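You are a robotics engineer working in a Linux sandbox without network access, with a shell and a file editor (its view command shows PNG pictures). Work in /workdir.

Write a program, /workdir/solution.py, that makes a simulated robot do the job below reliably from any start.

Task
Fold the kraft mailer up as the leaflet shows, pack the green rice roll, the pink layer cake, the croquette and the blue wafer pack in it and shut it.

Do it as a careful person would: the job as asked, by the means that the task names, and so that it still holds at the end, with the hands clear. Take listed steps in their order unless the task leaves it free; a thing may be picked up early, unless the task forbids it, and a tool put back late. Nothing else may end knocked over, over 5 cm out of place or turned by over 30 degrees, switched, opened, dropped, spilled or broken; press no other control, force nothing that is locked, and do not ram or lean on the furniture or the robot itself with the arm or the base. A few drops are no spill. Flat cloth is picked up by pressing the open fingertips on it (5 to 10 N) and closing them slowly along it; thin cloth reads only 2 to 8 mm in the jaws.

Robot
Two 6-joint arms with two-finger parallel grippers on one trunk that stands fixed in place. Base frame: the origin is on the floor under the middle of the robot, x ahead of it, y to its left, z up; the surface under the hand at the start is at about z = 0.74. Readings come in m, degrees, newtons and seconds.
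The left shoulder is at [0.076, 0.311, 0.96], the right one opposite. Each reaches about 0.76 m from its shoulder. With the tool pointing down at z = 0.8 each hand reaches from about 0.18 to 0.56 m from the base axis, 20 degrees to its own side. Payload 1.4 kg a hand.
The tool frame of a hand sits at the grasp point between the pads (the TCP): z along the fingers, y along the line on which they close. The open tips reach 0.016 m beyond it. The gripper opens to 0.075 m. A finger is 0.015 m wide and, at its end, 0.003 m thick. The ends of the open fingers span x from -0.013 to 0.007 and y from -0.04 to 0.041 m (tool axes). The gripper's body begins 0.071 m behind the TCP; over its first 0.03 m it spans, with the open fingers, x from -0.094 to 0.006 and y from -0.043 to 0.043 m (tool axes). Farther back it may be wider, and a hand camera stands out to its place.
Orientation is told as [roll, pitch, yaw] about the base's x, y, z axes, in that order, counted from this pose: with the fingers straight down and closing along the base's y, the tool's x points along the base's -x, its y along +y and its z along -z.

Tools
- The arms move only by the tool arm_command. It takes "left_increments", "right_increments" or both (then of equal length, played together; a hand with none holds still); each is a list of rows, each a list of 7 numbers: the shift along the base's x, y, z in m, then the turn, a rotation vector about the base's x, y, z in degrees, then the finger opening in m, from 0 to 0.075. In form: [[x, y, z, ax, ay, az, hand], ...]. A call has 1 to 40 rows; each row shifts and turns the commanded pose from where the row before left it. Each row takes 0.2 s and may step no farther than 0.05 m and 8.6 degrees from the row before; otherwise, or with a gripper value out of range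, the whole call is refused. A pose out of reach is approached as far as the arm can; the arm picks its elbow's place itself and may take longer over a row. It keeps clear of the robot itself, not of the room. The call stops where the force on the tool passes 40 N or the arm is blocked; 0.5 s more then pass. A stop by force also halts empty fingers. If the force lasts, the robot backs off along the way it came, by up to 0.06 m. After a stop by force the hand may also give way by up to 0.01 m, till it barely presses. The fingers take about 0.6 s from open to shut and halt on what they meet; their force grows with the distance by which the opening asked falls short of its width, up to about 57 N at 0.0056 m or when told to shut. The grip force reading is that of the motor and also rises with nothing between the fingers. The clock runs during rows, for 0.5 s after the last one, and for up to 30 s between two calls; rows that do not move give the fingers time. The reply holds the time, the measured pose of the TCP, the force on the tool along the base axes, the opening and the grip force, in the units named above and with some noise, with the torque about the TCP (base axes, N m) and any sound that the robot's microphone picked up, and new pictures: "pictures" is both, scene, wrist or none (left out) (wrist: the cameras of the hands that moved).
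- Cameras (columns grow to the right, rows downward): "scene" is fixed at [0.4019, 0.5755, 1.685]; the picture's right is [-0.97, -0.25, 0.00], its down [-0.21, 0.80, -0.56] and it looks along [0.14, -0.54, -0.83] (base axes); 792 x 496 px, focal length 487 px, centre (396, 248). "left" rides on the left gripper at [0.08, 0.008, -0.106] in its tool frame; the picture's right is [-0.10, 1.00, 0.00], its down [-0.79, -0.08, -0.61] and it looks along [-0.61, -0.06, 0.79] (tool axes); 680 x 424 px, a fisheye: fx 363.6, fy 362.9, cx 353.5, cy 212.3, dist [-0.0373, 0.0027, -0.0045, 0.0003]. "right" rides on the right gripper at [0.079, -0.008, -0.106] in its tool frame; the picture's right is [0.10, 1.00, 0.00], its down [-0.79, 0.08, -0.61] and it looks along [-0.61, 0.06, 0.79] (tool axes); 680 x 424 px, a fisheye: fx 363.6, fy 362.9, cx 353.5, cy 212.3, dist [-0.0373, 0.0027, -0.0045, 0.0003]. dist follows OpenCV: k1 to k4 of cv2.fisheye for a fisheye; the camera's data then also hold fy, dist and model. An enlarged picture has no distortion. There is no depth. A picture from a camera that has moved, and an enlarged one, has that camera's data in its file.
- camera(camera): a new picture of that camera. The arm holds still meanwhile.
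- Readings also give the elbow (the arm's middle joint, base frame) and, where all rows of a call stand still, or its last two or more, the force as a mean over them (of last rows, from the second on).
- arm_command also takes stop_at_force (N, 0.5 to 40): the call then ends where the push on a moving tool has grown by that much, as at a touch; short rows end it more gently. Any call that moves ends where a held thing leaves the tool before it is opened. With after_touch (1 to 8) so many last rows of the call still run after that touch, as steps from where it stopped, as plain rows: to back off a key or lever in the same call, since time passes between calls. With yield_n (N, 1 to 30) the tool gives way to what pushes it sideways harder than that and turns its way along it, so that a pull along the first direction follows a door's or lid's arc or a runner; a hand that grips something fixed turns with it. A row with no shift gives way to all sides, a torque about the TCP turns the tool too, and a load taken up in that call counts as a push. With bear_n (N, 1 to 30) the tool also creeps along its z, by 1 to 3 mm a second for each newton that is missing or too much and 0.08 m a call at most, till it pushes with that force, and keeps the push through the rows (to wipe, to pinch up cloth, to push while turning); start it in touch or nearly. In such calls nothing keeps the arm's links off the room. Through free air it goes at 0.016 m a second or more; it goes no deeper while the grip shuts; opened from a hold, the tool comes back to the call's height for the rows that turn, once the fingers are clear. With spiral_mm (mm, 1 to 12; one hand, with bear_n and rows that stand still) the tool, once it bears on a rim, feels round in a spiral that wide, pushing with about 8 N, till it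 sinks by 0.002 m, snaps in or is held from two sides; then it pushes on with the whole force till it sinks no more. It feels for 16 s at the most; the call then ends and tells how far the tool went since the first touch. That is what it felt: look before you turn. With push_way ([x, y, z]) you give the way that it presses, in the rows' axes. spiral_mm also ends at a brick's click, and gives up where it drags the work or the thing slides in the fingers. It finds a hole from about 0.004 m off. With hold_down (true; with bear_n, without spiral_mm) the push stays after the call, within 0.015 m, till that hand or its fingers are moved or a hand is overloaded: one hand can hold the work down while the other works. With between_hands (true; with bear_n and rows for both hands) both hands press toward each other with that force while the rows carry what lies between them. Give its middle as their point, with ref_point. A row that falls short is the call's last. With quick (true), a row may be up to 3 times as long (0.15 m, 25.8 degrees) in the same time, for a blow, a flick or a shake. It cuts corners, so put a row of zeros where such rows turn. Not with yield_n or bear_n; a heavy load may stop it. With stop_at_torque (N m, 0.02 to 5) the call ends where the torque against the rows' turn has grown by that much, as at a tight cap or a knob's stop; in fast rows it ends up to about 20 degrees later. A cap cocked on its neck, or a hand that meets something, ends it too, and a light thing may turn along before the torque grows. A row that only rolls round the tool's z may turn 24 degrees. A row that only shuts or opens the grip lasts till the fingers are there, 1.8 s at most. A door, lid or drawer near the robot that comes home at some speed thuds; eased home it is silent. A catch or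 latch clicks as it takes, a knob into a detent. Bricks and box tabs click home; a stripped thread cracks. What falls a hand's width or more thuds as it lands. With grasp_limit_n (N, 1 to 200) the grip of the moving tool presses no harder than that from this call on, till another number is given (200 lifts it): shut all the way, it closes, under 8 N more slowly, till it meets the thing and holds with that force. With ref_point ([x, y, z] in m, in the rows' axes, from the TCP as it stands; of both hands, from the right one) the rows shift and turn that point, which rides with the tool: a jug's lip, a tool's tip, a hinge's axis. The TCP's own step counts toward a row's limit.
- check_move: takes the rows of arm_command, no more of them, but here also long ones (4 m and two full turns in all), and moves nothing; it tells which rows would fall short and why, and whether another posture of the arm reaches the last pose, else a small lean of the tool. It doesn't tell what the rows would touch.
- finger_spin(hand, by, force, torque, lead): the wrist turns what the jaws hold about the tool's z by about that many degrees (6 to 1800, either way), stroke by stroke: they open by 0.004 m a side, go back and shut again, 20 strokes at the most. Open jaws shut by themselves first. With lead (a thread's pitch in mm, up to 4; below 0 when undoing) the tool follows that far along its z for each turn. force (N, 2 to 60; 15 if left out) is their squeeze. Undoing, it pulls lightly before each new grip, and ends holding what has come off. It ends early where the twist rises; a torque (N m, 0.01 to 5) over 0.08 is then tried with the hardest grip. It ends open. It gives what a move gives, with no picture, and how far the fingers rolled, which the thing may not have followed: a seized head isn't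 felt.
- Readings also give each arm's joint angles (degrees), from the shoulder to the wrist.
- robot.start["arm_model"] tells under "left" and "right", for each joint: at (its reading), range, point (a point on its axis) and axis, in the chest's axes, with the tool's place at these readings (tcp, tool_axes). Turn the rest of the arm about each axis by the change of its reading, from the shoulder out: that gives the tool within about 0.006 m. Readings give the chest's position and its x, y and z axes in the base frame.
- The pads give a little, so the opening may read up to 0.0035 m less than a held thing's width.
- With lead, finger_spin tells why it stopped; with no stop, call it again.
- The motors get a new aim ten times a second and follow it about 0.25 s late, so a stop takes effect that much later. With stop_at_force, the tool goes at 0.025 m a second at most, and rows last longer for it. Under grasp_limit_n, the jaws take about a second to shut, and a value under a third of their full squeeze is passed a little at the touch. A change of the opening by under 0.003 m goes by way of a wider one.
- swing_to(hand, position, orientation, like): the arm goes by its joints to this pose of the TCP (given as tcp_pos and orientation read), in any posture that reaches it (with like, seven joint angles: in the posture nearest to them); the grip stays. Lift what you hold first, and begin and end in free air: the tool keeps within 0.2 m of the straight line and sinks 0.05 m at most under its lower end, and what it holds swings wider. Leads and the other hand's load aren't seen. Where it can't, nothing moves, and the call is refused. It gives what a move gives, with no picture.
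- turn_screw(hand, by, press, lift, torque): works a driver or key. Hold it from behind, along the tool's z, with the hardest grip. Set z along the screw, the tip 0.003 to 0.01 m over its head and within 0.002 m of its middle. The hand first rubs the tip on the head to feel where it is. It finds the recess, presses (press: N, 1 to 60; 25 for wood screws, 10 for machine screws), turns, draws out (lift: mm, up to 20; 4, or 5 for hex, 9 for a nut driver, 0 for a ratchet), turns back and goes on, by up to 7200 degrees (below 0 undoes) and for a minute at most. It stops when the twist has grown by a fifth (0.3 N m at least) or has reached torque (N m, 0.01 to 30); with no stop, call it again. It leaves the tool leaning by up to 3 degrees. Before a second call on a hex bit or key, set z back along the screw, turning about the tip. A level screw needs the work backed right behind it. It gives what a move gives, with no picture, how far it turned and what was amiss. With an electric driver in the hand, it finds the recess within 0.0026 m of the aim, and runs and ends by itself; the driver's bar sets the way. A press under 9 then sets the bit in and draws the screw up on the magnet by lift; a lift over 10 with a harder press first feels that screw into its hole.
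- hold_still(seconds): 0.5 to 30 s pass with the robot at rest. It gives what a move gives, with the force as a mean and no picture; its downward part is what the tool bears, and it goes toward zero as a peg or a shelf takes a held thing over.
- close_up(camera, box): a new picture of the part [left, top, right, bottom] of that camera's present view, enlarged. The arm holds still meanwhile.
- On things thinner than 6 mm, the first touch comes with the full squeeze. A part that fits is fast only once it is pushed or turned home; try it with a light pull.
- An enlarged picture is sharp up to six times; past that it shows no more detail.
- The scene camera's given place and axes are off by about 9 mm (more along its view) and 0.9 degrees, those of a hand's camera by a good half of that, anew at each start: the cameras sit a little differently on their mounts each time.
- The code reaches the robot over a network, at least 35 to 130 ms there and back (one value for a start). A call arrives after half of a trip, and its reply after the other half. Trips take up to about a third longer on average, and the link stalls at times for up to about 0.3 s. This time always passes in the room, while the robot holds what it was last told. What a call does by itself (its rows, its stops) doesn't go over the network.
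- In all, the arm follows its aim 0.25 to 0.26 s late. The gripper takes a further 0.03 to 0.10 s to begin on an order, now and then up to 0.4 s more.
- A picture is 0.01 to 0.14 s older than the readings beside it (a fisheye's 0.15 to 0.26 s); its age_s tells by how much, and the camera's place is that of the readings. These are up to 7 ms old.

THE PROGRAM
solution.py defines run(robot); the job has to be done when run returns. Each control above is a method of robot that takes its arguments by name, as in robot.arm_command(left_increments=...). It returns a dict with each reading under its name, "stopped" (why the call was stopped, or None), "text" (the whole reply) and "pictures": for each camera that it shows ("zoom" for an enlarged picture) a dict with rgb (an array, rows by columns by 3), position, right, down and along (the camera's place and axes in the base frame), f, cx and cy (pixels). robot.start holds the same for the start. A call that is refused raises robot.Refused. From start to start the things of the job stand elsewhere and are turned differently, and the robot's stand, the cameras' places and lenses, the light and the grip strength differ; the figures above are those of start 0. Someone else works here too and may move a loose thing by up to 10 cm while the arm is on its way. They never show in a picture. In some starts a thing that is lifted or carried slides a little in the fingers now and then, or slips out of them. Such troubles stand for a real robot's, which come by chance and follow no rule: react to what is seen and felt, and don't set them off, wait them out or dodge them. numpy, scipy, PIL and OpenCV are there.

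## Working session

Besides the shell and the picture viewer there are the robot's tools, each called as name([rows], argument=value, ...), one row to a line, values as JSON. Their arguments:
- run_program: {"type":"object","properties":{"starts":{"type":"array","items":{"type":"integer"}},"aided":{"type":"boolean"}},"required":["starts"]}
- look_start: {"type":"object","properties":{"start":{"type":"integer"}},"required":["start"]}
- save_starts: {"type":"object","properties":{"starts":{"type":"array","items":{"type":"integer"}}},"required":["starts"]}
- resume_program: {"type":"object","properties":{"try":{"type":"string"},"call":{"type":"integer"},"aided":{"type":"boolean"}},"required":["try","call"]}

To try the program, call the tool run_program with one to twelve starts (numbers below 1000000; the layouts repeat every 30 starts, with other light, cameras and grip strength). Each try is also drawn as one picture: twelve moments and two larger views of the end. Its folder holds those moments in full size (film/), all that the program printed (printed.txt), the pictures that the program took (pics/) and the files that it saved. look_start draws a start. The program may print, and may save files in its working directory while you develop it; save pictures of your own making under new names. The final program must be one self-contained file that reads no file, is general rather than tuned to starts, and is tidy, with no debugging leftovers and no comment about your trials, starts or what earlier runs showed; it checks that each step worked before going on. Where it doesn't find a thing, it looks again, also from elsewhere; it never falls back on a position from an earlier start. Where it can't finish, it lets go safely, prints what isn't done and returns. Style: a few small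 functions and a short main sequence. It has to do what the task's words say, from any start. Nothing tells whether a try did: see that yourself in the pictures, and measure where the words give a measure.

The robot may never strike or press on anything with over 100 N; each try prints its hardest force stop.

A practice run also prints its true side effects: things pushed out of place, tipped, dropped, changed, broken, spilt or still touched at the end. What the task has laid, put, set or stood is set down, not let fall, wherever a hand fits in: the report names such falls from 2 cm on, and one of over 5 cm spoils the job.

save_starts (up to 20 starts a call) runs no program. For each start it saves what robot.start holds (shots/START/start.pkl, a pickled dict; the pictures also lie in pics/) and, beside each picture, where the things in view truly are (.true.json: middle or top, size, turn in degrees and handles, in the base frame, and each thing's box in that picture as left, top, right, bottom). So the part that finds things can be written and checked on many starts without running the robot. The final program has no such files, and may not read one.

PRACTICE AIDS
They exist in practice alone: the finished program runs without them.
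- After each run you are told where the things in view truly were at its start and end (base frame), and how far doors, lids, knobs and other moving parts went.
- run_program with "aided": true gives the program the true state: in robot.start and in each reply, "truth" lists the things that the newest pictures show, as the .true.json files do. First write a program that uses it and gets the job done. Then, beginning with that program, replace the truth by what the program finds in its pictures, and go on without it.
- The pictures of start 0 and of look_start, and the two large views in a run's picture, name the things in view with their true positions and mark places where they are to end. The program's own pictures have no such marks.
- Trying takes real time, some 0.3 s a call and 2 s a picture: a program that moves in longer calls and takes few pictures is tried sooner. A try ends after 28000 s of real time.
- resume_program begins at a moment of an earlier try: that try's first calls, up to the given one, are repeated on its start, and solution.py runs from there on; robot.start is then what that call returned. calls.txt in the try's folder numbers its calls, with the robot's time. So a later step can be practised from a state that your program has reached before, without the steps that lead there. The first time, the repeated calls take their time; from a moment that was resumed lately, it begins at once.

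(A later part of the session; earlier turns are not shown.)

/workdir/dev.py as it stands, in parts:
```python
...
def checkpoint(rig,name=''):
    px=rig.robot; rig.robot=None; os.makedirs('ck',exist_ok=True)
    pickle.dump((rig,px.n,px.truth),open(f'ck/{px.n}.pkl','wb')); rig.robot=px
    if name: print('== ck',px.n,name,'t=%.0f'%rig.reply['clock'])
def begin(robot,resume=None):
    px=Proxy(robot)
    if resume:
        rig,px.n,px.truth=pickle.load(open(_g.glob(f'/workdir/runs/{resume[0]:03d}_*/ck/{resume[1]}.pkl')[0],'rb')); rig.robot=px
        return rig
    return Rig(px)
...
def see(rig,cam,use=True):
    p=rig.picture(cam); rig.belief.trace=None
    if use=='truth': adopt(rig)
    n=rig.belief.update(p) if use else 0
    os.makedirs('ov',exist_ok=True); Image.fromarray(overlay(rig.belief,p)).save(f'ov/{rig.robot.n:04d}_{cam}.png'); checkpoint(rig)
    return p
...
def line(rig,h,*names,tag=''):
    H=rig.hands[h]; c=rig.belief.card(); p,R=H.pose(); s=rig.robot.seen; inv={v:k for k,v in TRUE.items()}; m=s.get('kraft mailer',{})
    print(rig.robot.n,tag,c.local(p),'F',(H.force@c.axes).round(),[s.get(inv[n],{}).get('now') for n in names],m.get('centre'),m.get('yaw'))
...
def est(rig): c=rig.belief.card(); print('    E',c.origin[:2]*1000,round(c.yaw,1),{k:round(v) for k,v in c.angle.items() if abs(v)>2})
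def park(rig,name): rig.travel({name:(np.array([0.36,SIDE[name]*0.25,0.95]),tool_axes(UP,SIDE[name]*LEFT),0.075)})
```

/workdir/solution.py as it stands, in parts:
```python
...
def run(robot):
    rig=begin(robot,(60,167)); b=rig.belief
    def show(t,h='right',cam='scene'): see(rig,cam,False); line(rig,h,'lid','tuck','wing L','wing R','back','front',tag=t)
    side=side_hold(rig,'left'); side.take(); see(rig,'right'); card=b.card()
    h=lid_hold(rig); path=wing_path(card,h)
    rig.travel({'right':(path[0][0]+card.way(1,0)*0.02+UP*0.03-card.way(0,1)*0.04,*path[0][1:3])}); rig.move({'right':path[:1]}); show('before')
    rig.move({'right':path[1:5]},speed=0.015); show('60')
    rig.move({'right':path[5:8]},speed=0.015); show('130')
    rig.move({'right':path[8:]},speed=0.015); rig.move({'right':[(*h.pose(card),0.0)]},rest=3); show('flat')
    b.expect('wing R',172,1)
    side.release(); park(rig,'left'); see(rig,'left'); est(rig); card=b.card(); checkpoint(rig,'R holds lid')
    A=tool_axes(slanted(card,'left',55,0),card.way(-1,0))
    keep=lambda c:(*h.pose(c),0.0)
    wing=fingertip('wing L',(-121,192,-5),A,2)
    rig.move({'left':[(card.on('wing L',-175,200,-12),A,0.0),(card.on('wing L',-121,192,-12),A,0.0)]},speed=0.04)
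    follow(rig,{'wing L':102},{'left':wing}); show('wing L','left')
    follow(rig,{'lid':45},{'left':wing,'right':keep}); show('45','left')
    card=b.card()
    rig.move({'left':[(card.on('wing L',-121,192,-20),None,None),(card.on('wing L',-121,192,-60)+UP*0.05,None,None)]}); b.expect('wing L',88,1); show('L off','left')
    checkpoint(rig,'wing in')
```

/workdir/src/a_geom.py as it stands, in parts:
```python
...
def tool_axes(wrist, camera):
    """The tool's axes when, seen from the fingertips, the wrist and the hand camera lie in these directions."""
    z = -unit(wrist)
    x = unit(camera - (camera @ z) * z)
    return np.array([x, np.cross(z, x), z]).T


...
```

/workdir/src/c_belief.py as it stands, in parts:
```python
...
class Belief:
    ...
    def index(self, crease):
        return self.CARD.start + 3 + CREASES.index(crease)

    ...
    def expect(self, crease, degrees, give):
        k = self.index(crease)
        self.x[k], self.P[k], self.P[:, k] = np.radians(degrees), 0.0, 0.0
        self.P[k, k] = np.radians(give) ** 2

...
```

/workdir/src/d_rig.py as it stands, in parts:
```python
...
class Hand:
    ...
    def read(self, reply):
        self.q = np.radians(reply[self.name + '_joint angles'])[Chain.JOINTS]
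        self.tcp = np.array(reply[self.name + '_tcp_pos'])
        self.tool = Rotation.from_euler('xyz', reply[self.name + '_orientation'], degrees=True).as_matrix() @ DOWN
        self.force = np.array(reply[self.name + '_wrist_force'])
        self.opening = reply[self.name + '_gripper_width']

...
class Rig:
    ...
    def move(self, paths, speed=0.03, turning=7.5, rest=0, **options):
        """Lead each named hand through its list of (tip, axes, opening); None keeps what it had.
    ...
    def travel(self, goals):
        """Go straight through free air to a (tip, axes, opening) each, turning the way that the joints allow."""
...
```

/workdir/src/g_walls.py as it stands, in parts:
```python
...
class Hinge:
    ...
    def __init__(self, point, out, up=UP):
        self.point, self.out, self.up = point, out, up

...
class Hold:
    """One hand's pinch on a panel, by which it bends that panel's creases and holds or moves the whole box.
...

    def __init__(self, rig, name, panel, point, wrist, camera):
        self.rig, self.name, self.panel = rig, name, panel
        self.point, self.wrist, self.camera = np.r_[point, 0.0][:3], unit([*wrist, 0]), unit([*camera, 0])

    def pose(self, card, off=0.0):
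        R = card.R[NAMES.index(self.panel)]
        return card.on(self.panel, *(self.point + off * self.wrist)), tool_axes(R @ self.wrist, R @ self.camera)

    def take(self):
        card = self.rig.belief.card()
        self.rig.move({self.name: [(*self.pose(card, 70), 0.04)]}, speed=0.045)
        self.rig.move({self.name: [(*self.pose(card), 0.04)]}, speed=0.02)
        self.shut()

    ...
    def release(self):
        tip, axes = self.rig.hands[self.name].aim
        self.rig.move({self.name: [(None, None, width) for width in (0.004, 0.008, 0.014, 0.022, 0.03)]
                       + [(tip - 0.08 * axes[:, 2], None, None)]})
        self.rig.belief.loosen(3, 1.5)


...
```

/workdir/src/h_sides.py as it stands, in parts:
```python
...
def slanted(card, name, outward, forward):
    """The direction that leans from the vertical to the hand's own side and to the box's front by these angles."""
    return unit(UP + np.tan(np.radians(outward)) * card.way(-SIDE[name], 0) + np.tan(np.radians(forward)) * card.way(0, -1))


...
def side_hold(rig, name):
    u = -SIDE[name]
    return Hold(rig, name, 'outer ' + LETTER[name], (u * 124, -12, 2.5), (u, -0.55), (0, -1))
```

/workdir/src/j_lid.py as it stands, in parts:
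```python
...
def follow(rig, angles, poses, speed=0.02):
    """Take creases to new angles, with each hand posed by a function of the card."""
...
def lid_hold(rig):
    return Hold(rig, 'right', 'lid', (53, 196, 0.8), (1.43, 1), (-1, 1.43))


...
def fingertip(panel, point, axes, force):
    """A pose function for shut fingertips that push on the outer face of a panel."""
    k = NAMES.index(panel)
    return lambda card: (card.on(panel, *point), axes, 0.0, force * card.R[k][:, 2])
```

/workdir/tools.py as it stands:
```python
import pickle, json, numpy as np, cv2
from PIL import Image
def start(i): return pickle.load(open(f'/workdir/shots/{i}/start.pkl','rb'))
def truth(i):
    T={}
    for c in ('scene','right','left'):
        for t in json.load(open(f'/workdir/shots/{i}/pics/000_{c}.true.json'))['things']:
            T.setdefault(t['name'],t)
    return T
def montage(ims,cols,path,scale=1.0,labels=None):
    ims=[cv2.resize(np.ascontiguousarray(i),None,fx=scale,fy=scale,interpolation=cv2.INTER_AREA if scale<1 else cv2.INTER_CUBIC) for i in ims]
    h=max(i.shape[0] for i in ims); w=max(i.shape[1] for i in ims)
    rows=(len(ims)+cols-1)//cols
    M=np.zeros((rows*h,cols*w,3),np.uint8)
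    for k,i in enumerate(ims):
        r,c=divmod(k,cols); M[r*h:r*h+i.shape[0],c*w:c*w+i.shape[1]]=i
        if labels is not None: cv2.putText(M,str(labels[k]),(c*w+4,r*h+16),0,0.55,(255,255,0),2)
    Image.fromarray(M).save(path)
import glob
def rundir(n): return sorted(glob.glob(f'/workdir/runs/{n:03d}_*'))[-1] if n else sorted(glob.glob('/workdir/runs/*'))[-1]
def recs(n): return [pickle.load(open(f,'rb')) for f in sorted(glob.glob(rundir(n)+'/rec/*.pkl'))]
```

View /workdir/tmp/v.png

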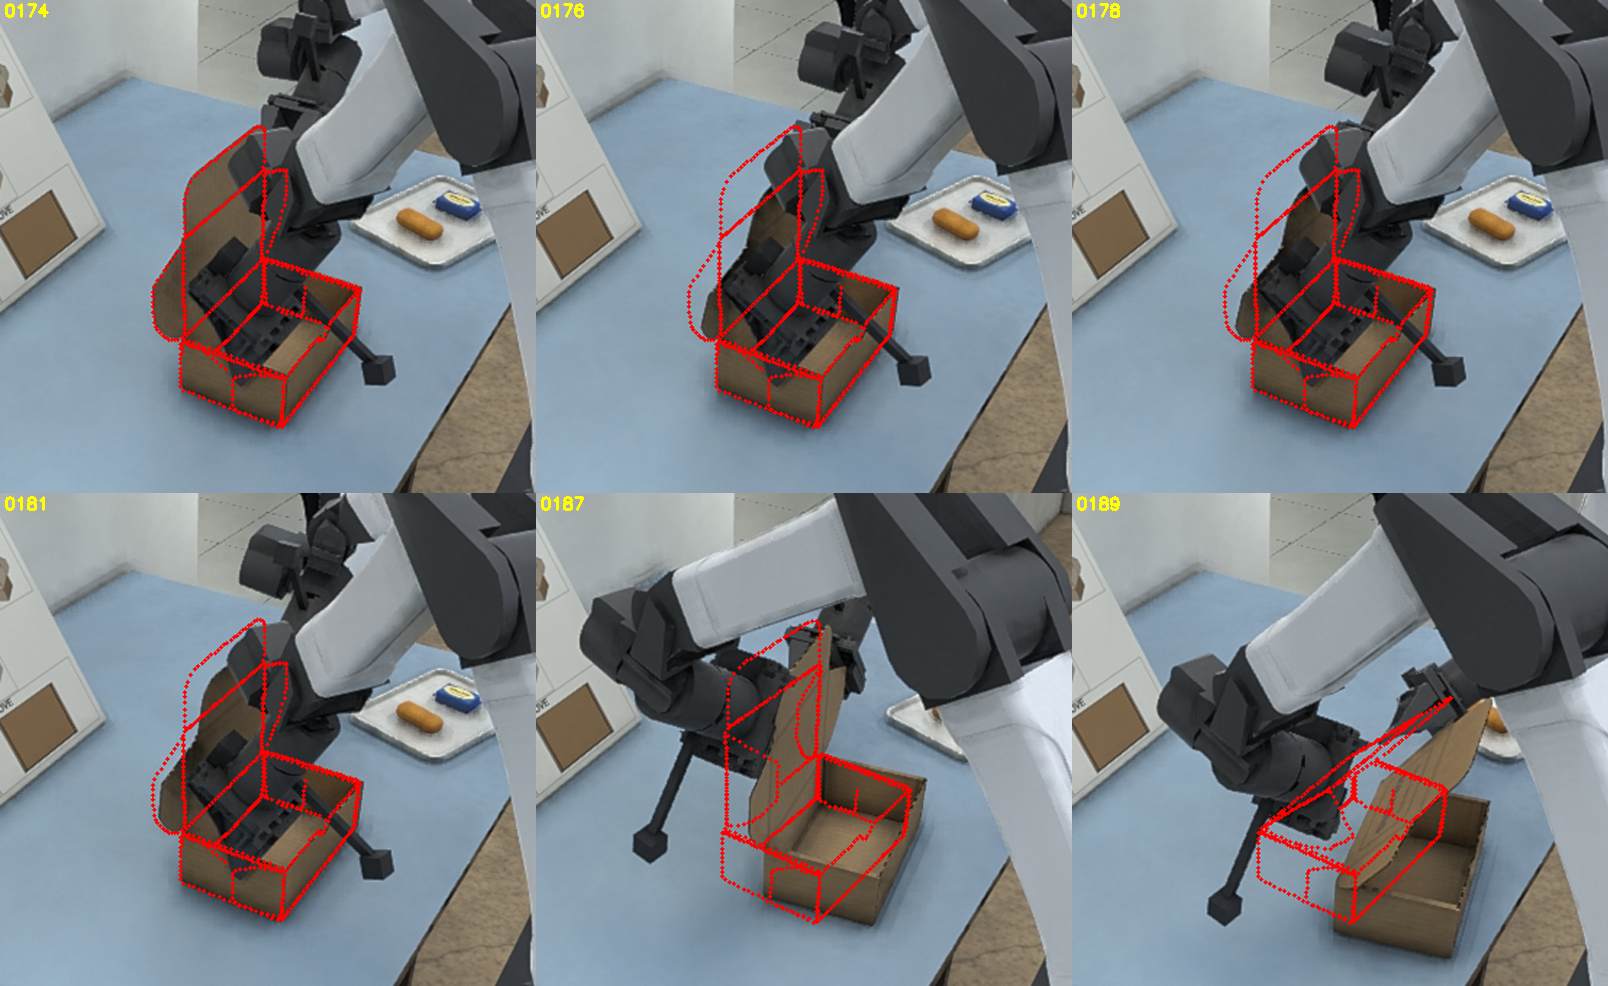

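```bash
cd /workdir; python3 - <<'E'
s=open('/workdir/solution.py').read()
s=s.replace("side=side_hold(rig,'left'); side.take();","side=Hold(rig,'left','lid',(-60,208),(-1.43,1),(-1,-1.43)); side.take();")
s=s.replace("side.release(); park(rig,'left'); see(rig,'left');","side.release(); see(rig,'left');")
open('/workdir/solution.py','w').write(s)
s=open('/workdir/src/g_walls.py').read()
s=s.replace("self.rig.move({self.name: [(*self.pose(card, 70), 0.04)]}, speed=0.045)","self.rig.travel({self.name: (*self.pose(card, self.clear), 0.04)})")
s=s.replace("def __init__(self, rig, name, panel, point, wrist, camera):\n        self.rig, self.name, self.panel = rig, name, panel","def __init__(self, rig, name, panel, point, wrist, camera, clear=70):\n        self.rig, self.name, self.panel, self.clear = rig, name, panel, clear")
s=s.replace("[(tip - 0.08 * axes[:, 2], None, None)]","[(tip - (self.clear + 10) / 1000 * axes[:, 2], None, None)]")
open('/workdir/src/g_walls.py','w').write(s)
s=open('/workdir/solution.py').read()
s=s.replace("(-1,-1.43));","(-1,-1.43),85);")
open('/workdir/solution.py','w').write(s)
E
```

```text
(no output)
```

resume_program(try="060_start15", call=167, aided=true)

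```text
start 15: the program ran to its end; ended at 324 s after 23 calls; force stops 0; side effects: order box lid is still touched; order box right dust is still touched; picture: runs/065_start15/film.png
truly, at the start (base frame, m): kraft mailer middle [0.432, 0.083, 0.741], turned -72.0 degrees; green rice roll middle [0.443, 0.393, 0.754], turned -84.0 degrees; kraft mailer inside top [0.436, 0.085, 0.742], turned -72.0 degrees; pink layer cake middle [0.523, 0.396, 0.754], turned -93.0 degrees; croquette middle [0.41, -0.343, 0.754], turned 159.0 degrees; blue wafer pack middle [0.385, -0.419, 0.753], turned 168.0 degrees; kraft mailer left outer wall middle [0.394, 0.2, 0.741], turned to -0.0 degrees (shut 90.0, open 0.0); kraft mailer left front ear middle [0.313, 0.166, 0.741], turned to -0.0 degrees (shut 90.0, open 0.0); kraft mailer left wall top middle [0.384, 0.232, 0.741], turned to 0.0 degrees (shut 90.0, open 0.0); kraft mailer left inner wall middle [0.374, 0.263, 0.741], turned to 0.0 degrees (shut 90.0, open 0.0); kraft mailer right front ear middle [0.384, -0.053, 0.741], turned to -0.0 degrees (shut 90.0, open 0.0); kraft mailer front wall middle [0.348, 0.056, 0.741], turned to 0.0 degrees (shut 90.0, open 0.0); kraft mailer left back ear middle [0.48, 0.22, 0.741], turned to 0.0 degrees (shut 90.0, open 0.0); kraft mailer back wall middle [0.517, 0.111, 0.741], turned to -0.0 degrees (shut 90.0, open 0.0); kraft mailer right wall top middle [0.48, -0.065, 0.741], turned to 0.0 degrees (shut 90.0, open 0.0); kraft mailer right inner wall middle [0.49, -0.096, 0.741], turned to 0.0 degrees (shut 90.0, open 0.0)
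truly, at the end (base frame, m): kraft mailer middle [0.459, 0.003, 0.744], turned -95.0 degrees; green rice roll middle [0.443, 0.393, 0.754], turned -84.0 degrees; kraft mailer inside top [0.463, 0.003, 0.745], turned -95.0 degrees; pink layer cake middle [0.523, 0.396, 0.754], turned -93.0 degrees; croquette middle [0.41, -0.343, 0.754], turned 159.0 degrees; blue wafer pack middle [0.385, -0.419, 0.753], turned 168.0 degrees; kraft mailer right lid wing middle [0.471, -0.061, 0.844], turned to 172.0 degrees (shut 90.0, open 0.0); kraft mailer right wall top middle [0.451, -0.088, 0.803], turned to 89.1 degrees (shut 90.0, open 0.0); kraft mailer lid middle [0.479, -0.002, 0.847], turned to 45.4 degrees (shut 90.0, open 0.0); kraft mailer left lid wing middle [0.469, 0.084, 0.835], turned to 87.9 degrees (shut 90.0, open 0.0); kraft mailer right inner wall middle [0.451, -0.084, 0.773], turned to 90.5 degrees (shut 90.0, open 0.0); kraft mailer tuck flap middle [0.421, 0.002, 0.908], turned to 0.4 degrees (shut 90.0, open 0.0); kraft mailer right outer wall middle [0.451, -0.089, 0.772], turned to 89.6 degrees (shut 90.0, open 0.0); kraft mailer right back ear middle [0.484, -0.09, 0.771], turned to 89.5 degrees (shut 90.0, open 0.0); kraft mailer left wall top middle [0.467, 0.091, 0.809], turned to 86.9 degrees (shut 90.0, open 0.0); kraft mailer right front ear middle [0.419, -0.084, 0.77], turned to 89.5 degrees (shut 90.0, open 0.0)
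truly, parts that move: kraft mailer left outer wall turns from 90 (shut) to 0 (open) degrees: -0 at the start, -0 to 89.6 on the way, 89.6 at the end; kraft mailer left front ear turns from 90 (shut) to 0 (open) degrees: -0 at the start, -0 to -0 on the way, -0 at the end; kraft mailer left wall top turns from 90 (shut) to 0 (open) degrees: 0 at the start, 0 to 87.5 on the way, 86.9 at the end; kraft mailer left inner wall turns from 90 (shut) to 0 (open) degrees: 0 at the start, 0 to 92.7 on the way, 92.5 at the end; kraft mailer right front ear turns from 90 (shut) to 0 (open) degrees: -0 at the start, -0 to 89.5 on the way, 89.5 at the end; kraft mailer front wall turns from 90 (shut) to 0 (open) degrees: 0 at the start, 0 to 90.3 on the way, 90.3 at the end; kraft mailer left back ear turns from 90 (shut) to 0 (open) degrees: 0 at the start, 0 to 0 on the way, 0 at the end; kraft mailer back wall turns from 90 (shut) to 0 (open) degrees: -0 at the start, -0 to 88.2 on the way, 88.2 at the end
174 before [154.2  92.7 137.4] F [ -3. -10.   1.] [-0.4, 0.7, 0.4, 0.7, 88.2, None] [0.444, -0.007, 0.741] -89.0
176 60 [101.   57.1 139.6] F [ 3. 10. -1.] [-1.0, 0.7, 0.4, 66.1, None, None] [0.439, -0.006, 0.741] -90.0
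178 130 [ 63.3  45.7 137. ] F [ 1. -5. -0.] [0.1, 0.7, 0.4, 140.7, 88.2, None] [0.443, -0.007, 0.742] -89.0
181 flat [ 56.2  57.5 139.5] F [ 3. -4.  1.] [0.4, 0.7, 0.4, 172.1, 88.2, None] [0.446, -0.003, 0.741] -90.0
    E [447.5  -2. ] -92.6 {'front': 91, 'back': 89, 'front ear L': 85, 'back ear L': 90, 'outer L': 90, 'top L': 90, 'inner L': 90, 'front ear R': 86, 'back ear R': 91, 'outer R': 91, 'top R': 90, 'inner R': 90, 'wing R': 172}
== ck 183 R holds lid t=315
186 wing L [-78.2  21.4 136. ] F [-2. -7. -0.] [-0.4, 0.7, 119.9, 172.0, None, None] [0.444, 0.003, 0.741] -91.0
188 45 [-75.8 -23.3  91. ] F [-2. -0.  2.] [45.2, 0.4, 111.2, 172.0, None, None] [0.46, 0.003, 0.744] -95.0
190 L off [-133.8  -26.7  132. ] F [ 1. -1. -2.] [45.4, 0.4, 87.9, 172.0, None, None] [0.459, 0.003, 0.744] -95.0
== ck 190 wing in t=324
```

```bash
cd /workdir; cat > solution.py <<'E'
import sys
sys.path.insert(0,'/workdir')
from dev import *
def run(robot):
    rig=begin(robot,(65,190)); b=rig.belief
    def show(t,h='right',cam='scene'): see(rig,cam,False); line(rig,h,'lid','tuck','wing L','wing R','back','front',tag=t)
    h=lid_hold(rig); card=b.card(); hand=rig.hands['right']
    B=tool_axes(slanted(card,'left',25,28),card.way(-1,0))
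    rig.travel({'left':(card.at(-130,-30,210),B,0.0)}); see(rig,'left'); see(rig,'right'); est(rig); card=b.card()
    k=NAMES.index('lid'); tip,axes=hand.aim; tip,axes=(tip-card.t[k])@card.R[k],card.R[k].T@axes
    keep=lambda c:(c.R[k]@tip+c.t[k],c.R[k]@axes,0.0)
    tuck=fingertip('tuck',(-20,268,-4),B,3)
    rig.move({'left':[(card.on('tuck',-20,268,-35),B,0.0),(card.on('tuck',-20,268,-10),B,0.0)]})
    follow(rig,{'tuck':60},{'left':tuck}); show('60','left')
    follow(rig,{'tuck':118},{'left':tuck}); show('118','left')
    follow(rig,{'lid':70},{'left':tuck,'right':keep}); show('70','left'); show('70','left','left')
    card=b.card()
    rig.move({'left':[(card.on('tuck',-20,264,-25),None,None),(card.at(-20,-85,135),None,None)]}); b.expect('tuck',100,1); show('L off','left')
    checkpoint(rig,'tuck in')
E
```

```text
(no output)
```

resume_program(try="065_start15", call=190, aided=true)

```text
start 15: the program ran to its end; ended at 337 s after 13 calls; force stops 0; side effects: order box lid is still touched; order box right dust is still touched; picture: runs/066_start15/film.png
truly, at the start (base frame, m): kraft mailer middle [0.432, 0.083, 0.741], turned -72.0 degrees; green rice roll middle [0.443, 0.393, 0.754], turned -84.0 degrees; kraft mailer inside top [0.436, 0.085, 0.742], turned -72.0 degrees; pink layer cake middle [0.523, 0.396, 0.754], turned -93.0 degrees; croquette middle [0.41, -0.343, 0.754], turned 159.0 degrees; blue wafer pack middle [0.385, -0.419, 0.753], turned 168.0 degrees; kraft mailer left outer wall middle [0.394, 0.2, 0.741], turned to -0.0 degrees (shut 90.0, open 0.0); kraft mailer left front ear middle [0.313, 0.166, 0.741], turned to -0.0 degrees (shut 90.0, open 0.0); kraft mailer left wall top middle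 [0.384, 0.232, 0.741], turned to 0.0 degrees (shut 90.0, open 0.0); kraft mailer left inner wall middle [0.374, 0.263, 0.741], turned to 0.0 degrees (shut 90.0, open 0.0); kraft mailer right front ear middle [0.384, -0.053, 0.741], turned to -0.0 degrees (shut 90.0, open 0.0); kraft mailer front wall middle [0.348, 0.056, 0.741], turned to 0.0 degrees (shut 90.0, open 0.0); kraft mailer left back ear middle [0.48, 0.22, 0.741], turned to 0.0 degrees (shut 90.0, open 0.0); kraft mailer back wall middle [0.517, 0.111, 0.741], turned to -0.0 degrees (shut 90.0, open 0.0); kraft mailer right wall top middle [0.48, -0.065, 0.741], turned to 0.0 degrees (shut 90.0, open 0.0); kraft mailer right inner wall middle [0.49, -0.096, 0.741], turned to 0.0 degrees (shut 90.0, open 0.0)
truly, at the end (base frame, m): kraft mailer middle [0.449, 0.004, 0.741], turned -92.0 degrees; green rice roll middle [0.443, 0.393, 0.754], turned -84.0 degrees; pink layer cake middle [0.523, 0.396, 0.754], turned -93.0 degrees; croquette middle [0.41, -0.343, 0.754], turned 159.0 degrees; kraft mailer right lid wing middle [0.45, -0.056, 0.819], turned to 172.0 degrees (shut 90.0, open 0.0); kraft mailer right wall top middle [0.445, -0.085, 0.803], turned to 89.0 degrees (shut 90.0, open 0.0); kraft mailer tuck flap middle [0.375, 0.007, 0.848], turned to 1.5 degrees (shut 90.0, open 0.0); kraft mailer right outer wall middle [0.445, -0.088, 0.772], turned to 89.6 degrees (shut 90.0, open 0.0); kraft mailer right front ear middle [0.413, -0.084, 0.77], turned to 89.5 degrees (shut 90.0, open 0.0); kraft mailer lid middle [0.455, 0.004, 0.822], turned to 72.9 degrees (shut 90.0, open 0.0); kraft mailer front wall middle [0.391, 0.007, 0.772], turned to 90.3 degrees (shut 90.0, open 0.0); kraft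 mailer back wall middle [0.508, 0.002, 0.772], turned to 88.4 degrees (shut 90.0, open 0.0); kraft mailer left lid wing middle [0.45, 0.088, 0.8], turned to 88.6 degrees (shut 90.0, open 0.0); kraft mailer left wall top middle [0.453, 0.094, 0.804], turned to 86.9 degrees (shut 90.0, open 0.0); kraft mailer left front ear middle [0.421, 0.095, 0.771], turned to 89.5 degrees (shut 90.0, open 0.0); kraft mailer left inner wall middle [0.453, 0.091, 0.773], turned to 92.5 degrees (shut 90.0, open 0.0)
truly, parts that move: kraft mailer left outer wall turns from 90 (shut) to 0 (open) degrees: -0 at the start, -0 to 89.6 on the way, 89.6 at the end; kraft mailer left front ear turns from 90 (shut) to 0 (open) degrees: -0 at the start, -0 to 89.5 on the way, 89.5 at the end; kraft mailer left wall top turns from 90 (shut) to 0 (open) degrees: 0 at the start, 0 to 87.5 on the way, 86.9 at the end; kraft mailer left inner wall turns from 90 (shut) to 0 (open) degrees: 0 at the start, 0 to 92.7 on the way, 92.5 at the end; kraft mailer right front ear turns from 90 (shut) to 0 (open) degrees: -0 at the start, -0 to 89.5 on the way, 89.5 at the end; kraft mailer front wall turns from 90 (shut) to 0 (open) degrees: 0 at the start, 0 to 90.3 on the way, 90.3 at the end; kraft mailer left back ear turns from 90 (shut) to 0 (open) degrees: 0 at the start, 0 to 0 on the way, 0 at the end; kraft mailer back wall turns from 90 (shut) to 0 (open) degrees: -0 at the start, -0 to 88.4 on the way, 88.4 at the end
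    E [453.5   4. ] -96.0 {'front': 91, 'back': 89, 'lid': 44, 'front ear L': 85, 'back ear L': 90, 'outer L': 90, 'top L': 90, 'inner L': 90, 'wing L': 88, 'front ear R': 86, 'back ear R': 91, 'outer R': 91, 'top R': 90, 'inner R': 90, 'wing R': 172}
196 60 [-14.5 -41.7 150.7] F [-2. -2.  4.] [48.0, 7.0, 88.0, 172.1, 88.3, 90.3] [0.455, 0.001, 0.741] -93.0
198 118 [-16.9 -16.1 130.2] F [ 1. -0.  4.] [48.6, 6.5, 88.0, 172.0, 88.3, 90.3] [0.458, 0.001, 0.741] -94.0
200 70 [-16.7 -25.4  89.6] F [ 0. -0.  2.] [73.0, 1.5, 88.6, 172.0, None, 90.3] [0.455, 0.002, 0.741] -94.0
201 70 [-16.7 -25.4  89.6] F [ 0. -0.  2.] [73.0, 1.5, 88.6, 172.0, None, 90.3] [0.455, 0.002, 0.741] -94.0
203 L off [-19.6 -83.4 137. ] F [ 0.  0. -2.] [72.9, 1.5, 88.6, 172.0, 88.4, 90.3] [0.449, 0.004, 0.741] -92.0
== ck 203 tuck in t=336
```

```bash
cd /workdir; ls; wc -l src/*.py dev.py chk.py; cat src/a_geom.py src/b_card.py
```

```text
__pycache__
chk.py
dev.py
hist.py
kin.py
lib.py
mont.py
pics
runs
shots
solution.py
src
start0
t1.py
t2.py
t3.py
t4.py
t5.py
t6.py
t7.py
t8.py
t9.py
tmp
tools.py
vis0.py
  134 src/a_geom.py
  135 src/b_card.py
  200 src/c_belief.py
  131 src/d_rig.py
   66 src/e_find.py
   58 src/f_flat.py
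  161 src/g_walls.py
   74 src/h_sides.py
   39 src/j_lid.py
  104 dev.py
   55 chk.py
 1157 total
"""Fold the kraft mailer, pack the four snacks in it and shut it.

Lengths on the mailer are in millimetres in its own frame: u along the front wall, v from the
front wall towards the lid, z up from the table. All else is in metres in the robot's base frame.
"""
import cv2
import numpy as np
from scipy.spatial.transform import Rotation

TABLE = 0.74
HANDS = ('left', 'right')
SIDE = {'left': 1, 'right': -1}
AHEAD, LEFT, UP = np.eye(3)
DOWN = np.diag([-1.0, 1.0, -1.0])
TIP = 0.016


class Failed(Exception):
    """A step could not be brought off."""


# ---------------------------------------------------------------- geometry

def turn(vector):
    return Rotation.from_rotvec(np.asarray(vector, float)).as_matrix()


def spin(axis, degrees):
    axis = np.asarray(axis, float)
    return turn(axis / np.linalg.norm(axis) * np.radians(degrees))


def rotvec(matrix):
    return Rotation.from_matrix(matrix).as_rotvec()


def unit(v):
    v = np.asarray(v, float)
    return v / (np.linalg.norm(v, axis=-1, keepdims=True) + 1e-12)


def wrap(degrees):
    return (degrees + 180.0) % 360.0 - 180.0


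def leaning(way, degrees):
    """The direction that leans from the vertical towards a level way by so much."""
    return UP * np.cos(np.radians(degrees)) + unit(way) * np.sin(np.radians(degrees))


def tool_axes(wrist, camera):
    """The tool's axes when, seen from the fingertips, the wrist and the hand camera lie in these directions."""
    z = -unit(wrist)
    x = unit(camera - (camera @ z) * z)
    return np.array([x, np.cross(z, x), z]).T


def project(cam, points):
    d = np.asarray(points) - cam['position']
    x, y, z = d @ cam['right'], d @ cam['down'], d @ cam['along']
    if cam.get('model') == 'fisheye':
        r = np.hypot(x, y) + 1e-12
        t = np.arctan2(r, z)
        scale = t * np.polyval([*cam['dist'][::-1], 1.0], np.minimum(t * t, 2.0)) / r
    else:
        scale = 1.0 / np.maximum(z, 1e-3)
    return np.stack([cam['cx'] + cam['f'] * x * scale, cam['cy'] + cam.get('fy', cam['f']) * y * scale], -1)


def rays(cam, pixels):
    pixels = np.asarray(pixels, float)
    x = (pixels[..., 0] - cam['cx']) / cam['f']
    y = (pixels[..., 1] - cam['cy']) / cam.get('fy', cam['f'])
    z = np.ones_like(x)
    if cam.get('model') == 'fisheye':
        t = d = np.hypot(x, y) + 1e-12
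        for _ in range(8):
            t = d / np.polyval([*cam['dist'][::-1], 1.0], t * t)
        x, y, z = x / d * np.sin(t), y / d * np.sin(t), np.cos(t)
    return unit(np.stack([x, y, z], -1) @ np.array([cam['right'], cam['down'], cam['along']]))


def on_plane(cam, pixels, z):
    d = rays(cam, pixels)
    return cam['position'] + d * ((z - cam['position'][2]) / np.minimum(d[..., 2:], -1e-3))


def sample(image, pixels):
    """Bilinear values of a picture at pixel places of any shape; zero outside it."""
    xy = np.asarray(pixels, np.float32)
    flat = xy.reshape(-1, 2) - 0.5
    flat = np.concatenate([flat, np.zeros((-len(flat) % 512 or 512, 2), np.float32)]).reshape(-1, 512, 2)
    values = cv2.remap(image, flat, None, cv2.INTER_LINEAR, borderMode=cv2.BORDER_CONSTANT)
    return values.reshape((-1,) + image.shape[2:])[:xy.size // 2].reshape(xy.shape[:-1] + image.shape[2:])


class Chain:
    """The kinematics of one arm."""
    JOINTS = [0, 1, 3, 4, 5, 6]

    def __init__(self, model, chest):
        self.zero = np.radians(model['at'])[self.JOINTS]
        self.limits = np.radians(model['range'])[self.JOINTS]
        self.points = np.array(model['point'])[self.JOINTS] + chest
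        self.axes = unit(np.array(model['axis'])[self.JOINTS])
        self.tcp = np.array(model['tcp']) + chest
        self.tool = Rotation.from_matrix(np.array(model['tool_axes']).T).as_matrix()

    def forward(self, q):
        """TCP, tool axes, and a point on and the direction of each joint's axis."""
        R, t, points, axes = np.eye(3), np.zeros(3), [], []
        for point, axis, r in zip(self.points, self.axes, turn(self.axes * (q - self.zero)[:, None])):
            points.append(R @ point + t)
            axes.append(R @ axis)
            t, R = R @ (point - r @ point) + t, R @ r
        return R @ self.tcp + t, R @ self.tool, np.array(points), np.array(axes)

    def jacobian(self, q, point):
        _, _, points, axes = self.forward(q)
        return np.vstack([np.cross(axes, point - points).T, axes.T])

    def inverse(self, p, R, q):
        """Joint angles for a pose, searched from q, and by how far they miss it."""
        for _ in range(50):
            p0, R0, points, axes = self.forward(q)
            error = np.r_[p - p0, 0.2 * rotvec(R @ R0.T)]
            if np.linalg.norm(error) < 2e-5:
                break
            J = np.vstack([np.cross(axes, p0 - points).T, 0.2 * axes.T])
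            step = np.linalg.solve(J.T @ J + 1e-4 * np.eye(6), J.T @ error)
            q = np.clip(q + step * min(1.0, 0.4 / (np.abs(step).max() + 1e-12)), *self.limits.T)
        return q, np.linalg.norm(error)


# ---------------------------------------------------------------- the mailer

def mirrored(half):
    return half + [(-u, v) for u, v in half[::-1] if u]


def die_cut():
    """Each panel's parent, a point on its crease, the way it points from there, and its outline."""
    panels = {
        'base': (None, (0, 0), (0, 1), mirrored([(91.7, -58), (91.7, 58)])),
        'front': ('base', (0, -58), (0, -1),
                  mirrored([(0, -108.5), (5, -109.5), (9.2, -113.6), (11, -118.9), (89.4, -118.9), (89.4, -58)])),
        'back': ('base', (0, 58), (0, 1), mirrored([(89.4, 58), (89.4, 120)])),
        'lid': ('back', (0, 120), (0, 1), mirrored([(83.3, 120), (83.3, 233.8)])),
        'tuck': ('lid', (0, 233.8), (0, 1),
                 mirrored([(79.5, 233.8), (79.5, 267), (78, 276.5), (72.6, 284.6), (65.9, 289.1), (58.2, 290.7)])),
    }
    ear = [(89.4, 59.7), (139, 59.7), (142.8, 64), (142.8, 101.7), (118, 115.8), (89.4, 117.8)]
    for s, side in ((-1, 'L'), (1, 'R')):
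        for name, parent, outline in (
                ('front ear', 'front', [(u, -v) for u, v in ear]),
                ('back ear', 'back', ear),
                ('outer', 'base', [(91.7, -58), (153.7, -58), (153.7, 58), (91.7, 58)]),
                ('top', 'outer ' + side, [(153.7, -55.5), (158.6, -55.3), (158.6, 55.3), (153.7, 55.5)]),
                ('inner', 'top ' + side, [(158.6, -55.3), (218.2, -52.3), (218.2, -41), (220.2, -40), (220.2, -21),
                                          (218.2, -20), (218.2, 20), (220.2, 21), (220.2, 40), (218.2, 41),
                                          (218.2, 52.3), (158.6, 55.3)]),
                ('wing', 'lid', [(83.3, 122.2), (92, 123.3), (100.4, 127), (110.2, 134), (121, 145.4),
                                 (129.2, 156.4), (137.3, 169.5), (137.3, 209.5), (83.3, 229.5)])):
            panels[f'{name} {side}'] = (parent, (s * outline[0][0], 0), (s, 0), [(s * u, v) for u, v in outline])
    return panels


PANELS = die_cut()
NAMES = list(PANELS)
CREASES = NAMES[1:]
HALF_CARD = 0.0008
HUB = (0, 56)


def rim_samples(step=6.0):
    """Points along every panel's rim in the flat blank, their outward directions, and their panels."""
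    points, normals, owners = [], [], []
    for k, (_, _, _, outline) in enumerate(PANELS.values()):
        corners = np.array(outline, float)
        sense = np.sign(cv2.contourArea(corners.astype(np.float32), True))
        for a, b in zip(corners, np.roll(corners, -1, 0)):
            n = int(np.linalg.norm(b - a) / step + 0.4)
            for i in range(n):
                points.append([*(a + (b - a) * (i + 0.5) / n), 0.0])
                normals.append(sense * unit([b[1] - a[1], a[0] - b[0], 0.0]))
                owners.append(k)
    return np.array(points) / 1000, np.array(normals), np.array(owners)


def panel_map():
    """The number of the panel at each half millimetre of the flat blank, or -1."""
    image = np.full((1200, 1200), -1, np.int16)
    for k, (_, _, _, outline) in enumerate(PANELS.values()):
        cv2.fillPoly(image, [np.round((np.array(outline) + 300) * 2).astype(np.int32)], k)
    return image


def lineage():
    """Which creases carry which panels."""
    table = np.zeros((len(NAMES), len(CREASES)), bool)
    for k, name in enumerate(NAMES):
        while name != 'base':
            table[k, CREASES.index(name)] = True
            name = PANELS[name][0]
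    return table


RIM, RIM_OUT, RIM_PANEL = rim_samples()
PANEL_MAP = panel_map()
CARRIES = lineage()


class Card:
    """The mailer at a given place (x, y, yaw) with given crease angles, in radians."""

    def __init__(self, state):
        self.origin = np.array([state[0], state[1], TABLE])
        self.yaw = np.degrees(state[2])
        self.axes = turn(UP * state[2])
        self.angle = dict(zip(CREASES, np.degrees(state[3:])))
        R, t, self.pivots, self.hinges = [self.axes], [self.origin + UP * HALF_CARD], [], []
        for name, angle in zip(CREASES, state[3:]):
            parent, point, way, _ = PANELS[name]
            k = NAMES.index(parent)
            point, axis = np.array([*point, 0.0]) / 1000, np.array([way[1], -way[0], 0.0])
            r = turn(axis * angle)
            self.pivots.append(R[k] @ point + t[k])
            self.hinges.append(R[k] @ axis)
            R.append(R[k] @ r)
            t.append(self.pivots[-1] - R[-1] @ point)
        self.R, self.t = np.array(R), np.array(t)

    def at(self, u, v, z):
        return self.origin + self.axes @ np.array([u, v, z]) / 1000

    def way(self, u, v):
        return self.axes @ unit([u, v, 0])

    def local(self, point):
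        return 1000 * (point - self.origin) @ self.axes

    def on(self, panel, u, v, lift=0.0):
        """Where a point of the flat blank now is; lift is towards the panel's inner face."""
        k = NAMES.index(panel)
        return self.R[k] @ np.array([u, v, lift]) / 1000 + self.t[k]

    def rim(self):
        R = self.R[RIM_PANEL]
        return (np.einsum('nij,nj->ni', R, RIM) + self.t[RIM_PANEL], np.einsum('nij,nj->ni', R, RIM_OUT), R[:, :, 2])

    def hit(self, eye, directions):
        """The first panel that each ray meets (-1 for none), and how far off."""
        eyes = np.einsum('kji,kj->ki', self.R, eye - self.t)
        d = np.einsum('kji,nj->kni', self.R, directions)
        reach = -eyes[:, None, 2] / np.where(np.abs(d[..., 2]) < 1e-9, 1e-9, d[..., 2])
        cell = np.clip((eyes[:, None, :2] + reach[..., None] * d[..., :2]) * 2000 + 600.5, 0, 1199).astype(int)
        inside = (PANEL_MAP[cell[..., 1], cell[..., 0]] == np.arange(len(NAMES))[:, None]) & (reach > 0)
        reach = np.where(inside, reach, np.inf)
        return np.where(inside.any(0), reach.argmin(0), -1), reach.min(0)

    def motion(self, points, panels):
        """How points of the given panels move with the place and with each crease."""
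        J = np.zeros((len(points), 3 + len(CREASES), 3))
        J[:, 0, 0] = J[:, 1, 1] = 1.0
        J[:, 2] = np.cross(UP, points - self.origin)
        J[:, 3:] = np.cross(self.hinges, points[:, None] - np.array(self.pivots)) * CARRIES[panels][..., None]
        return J
```

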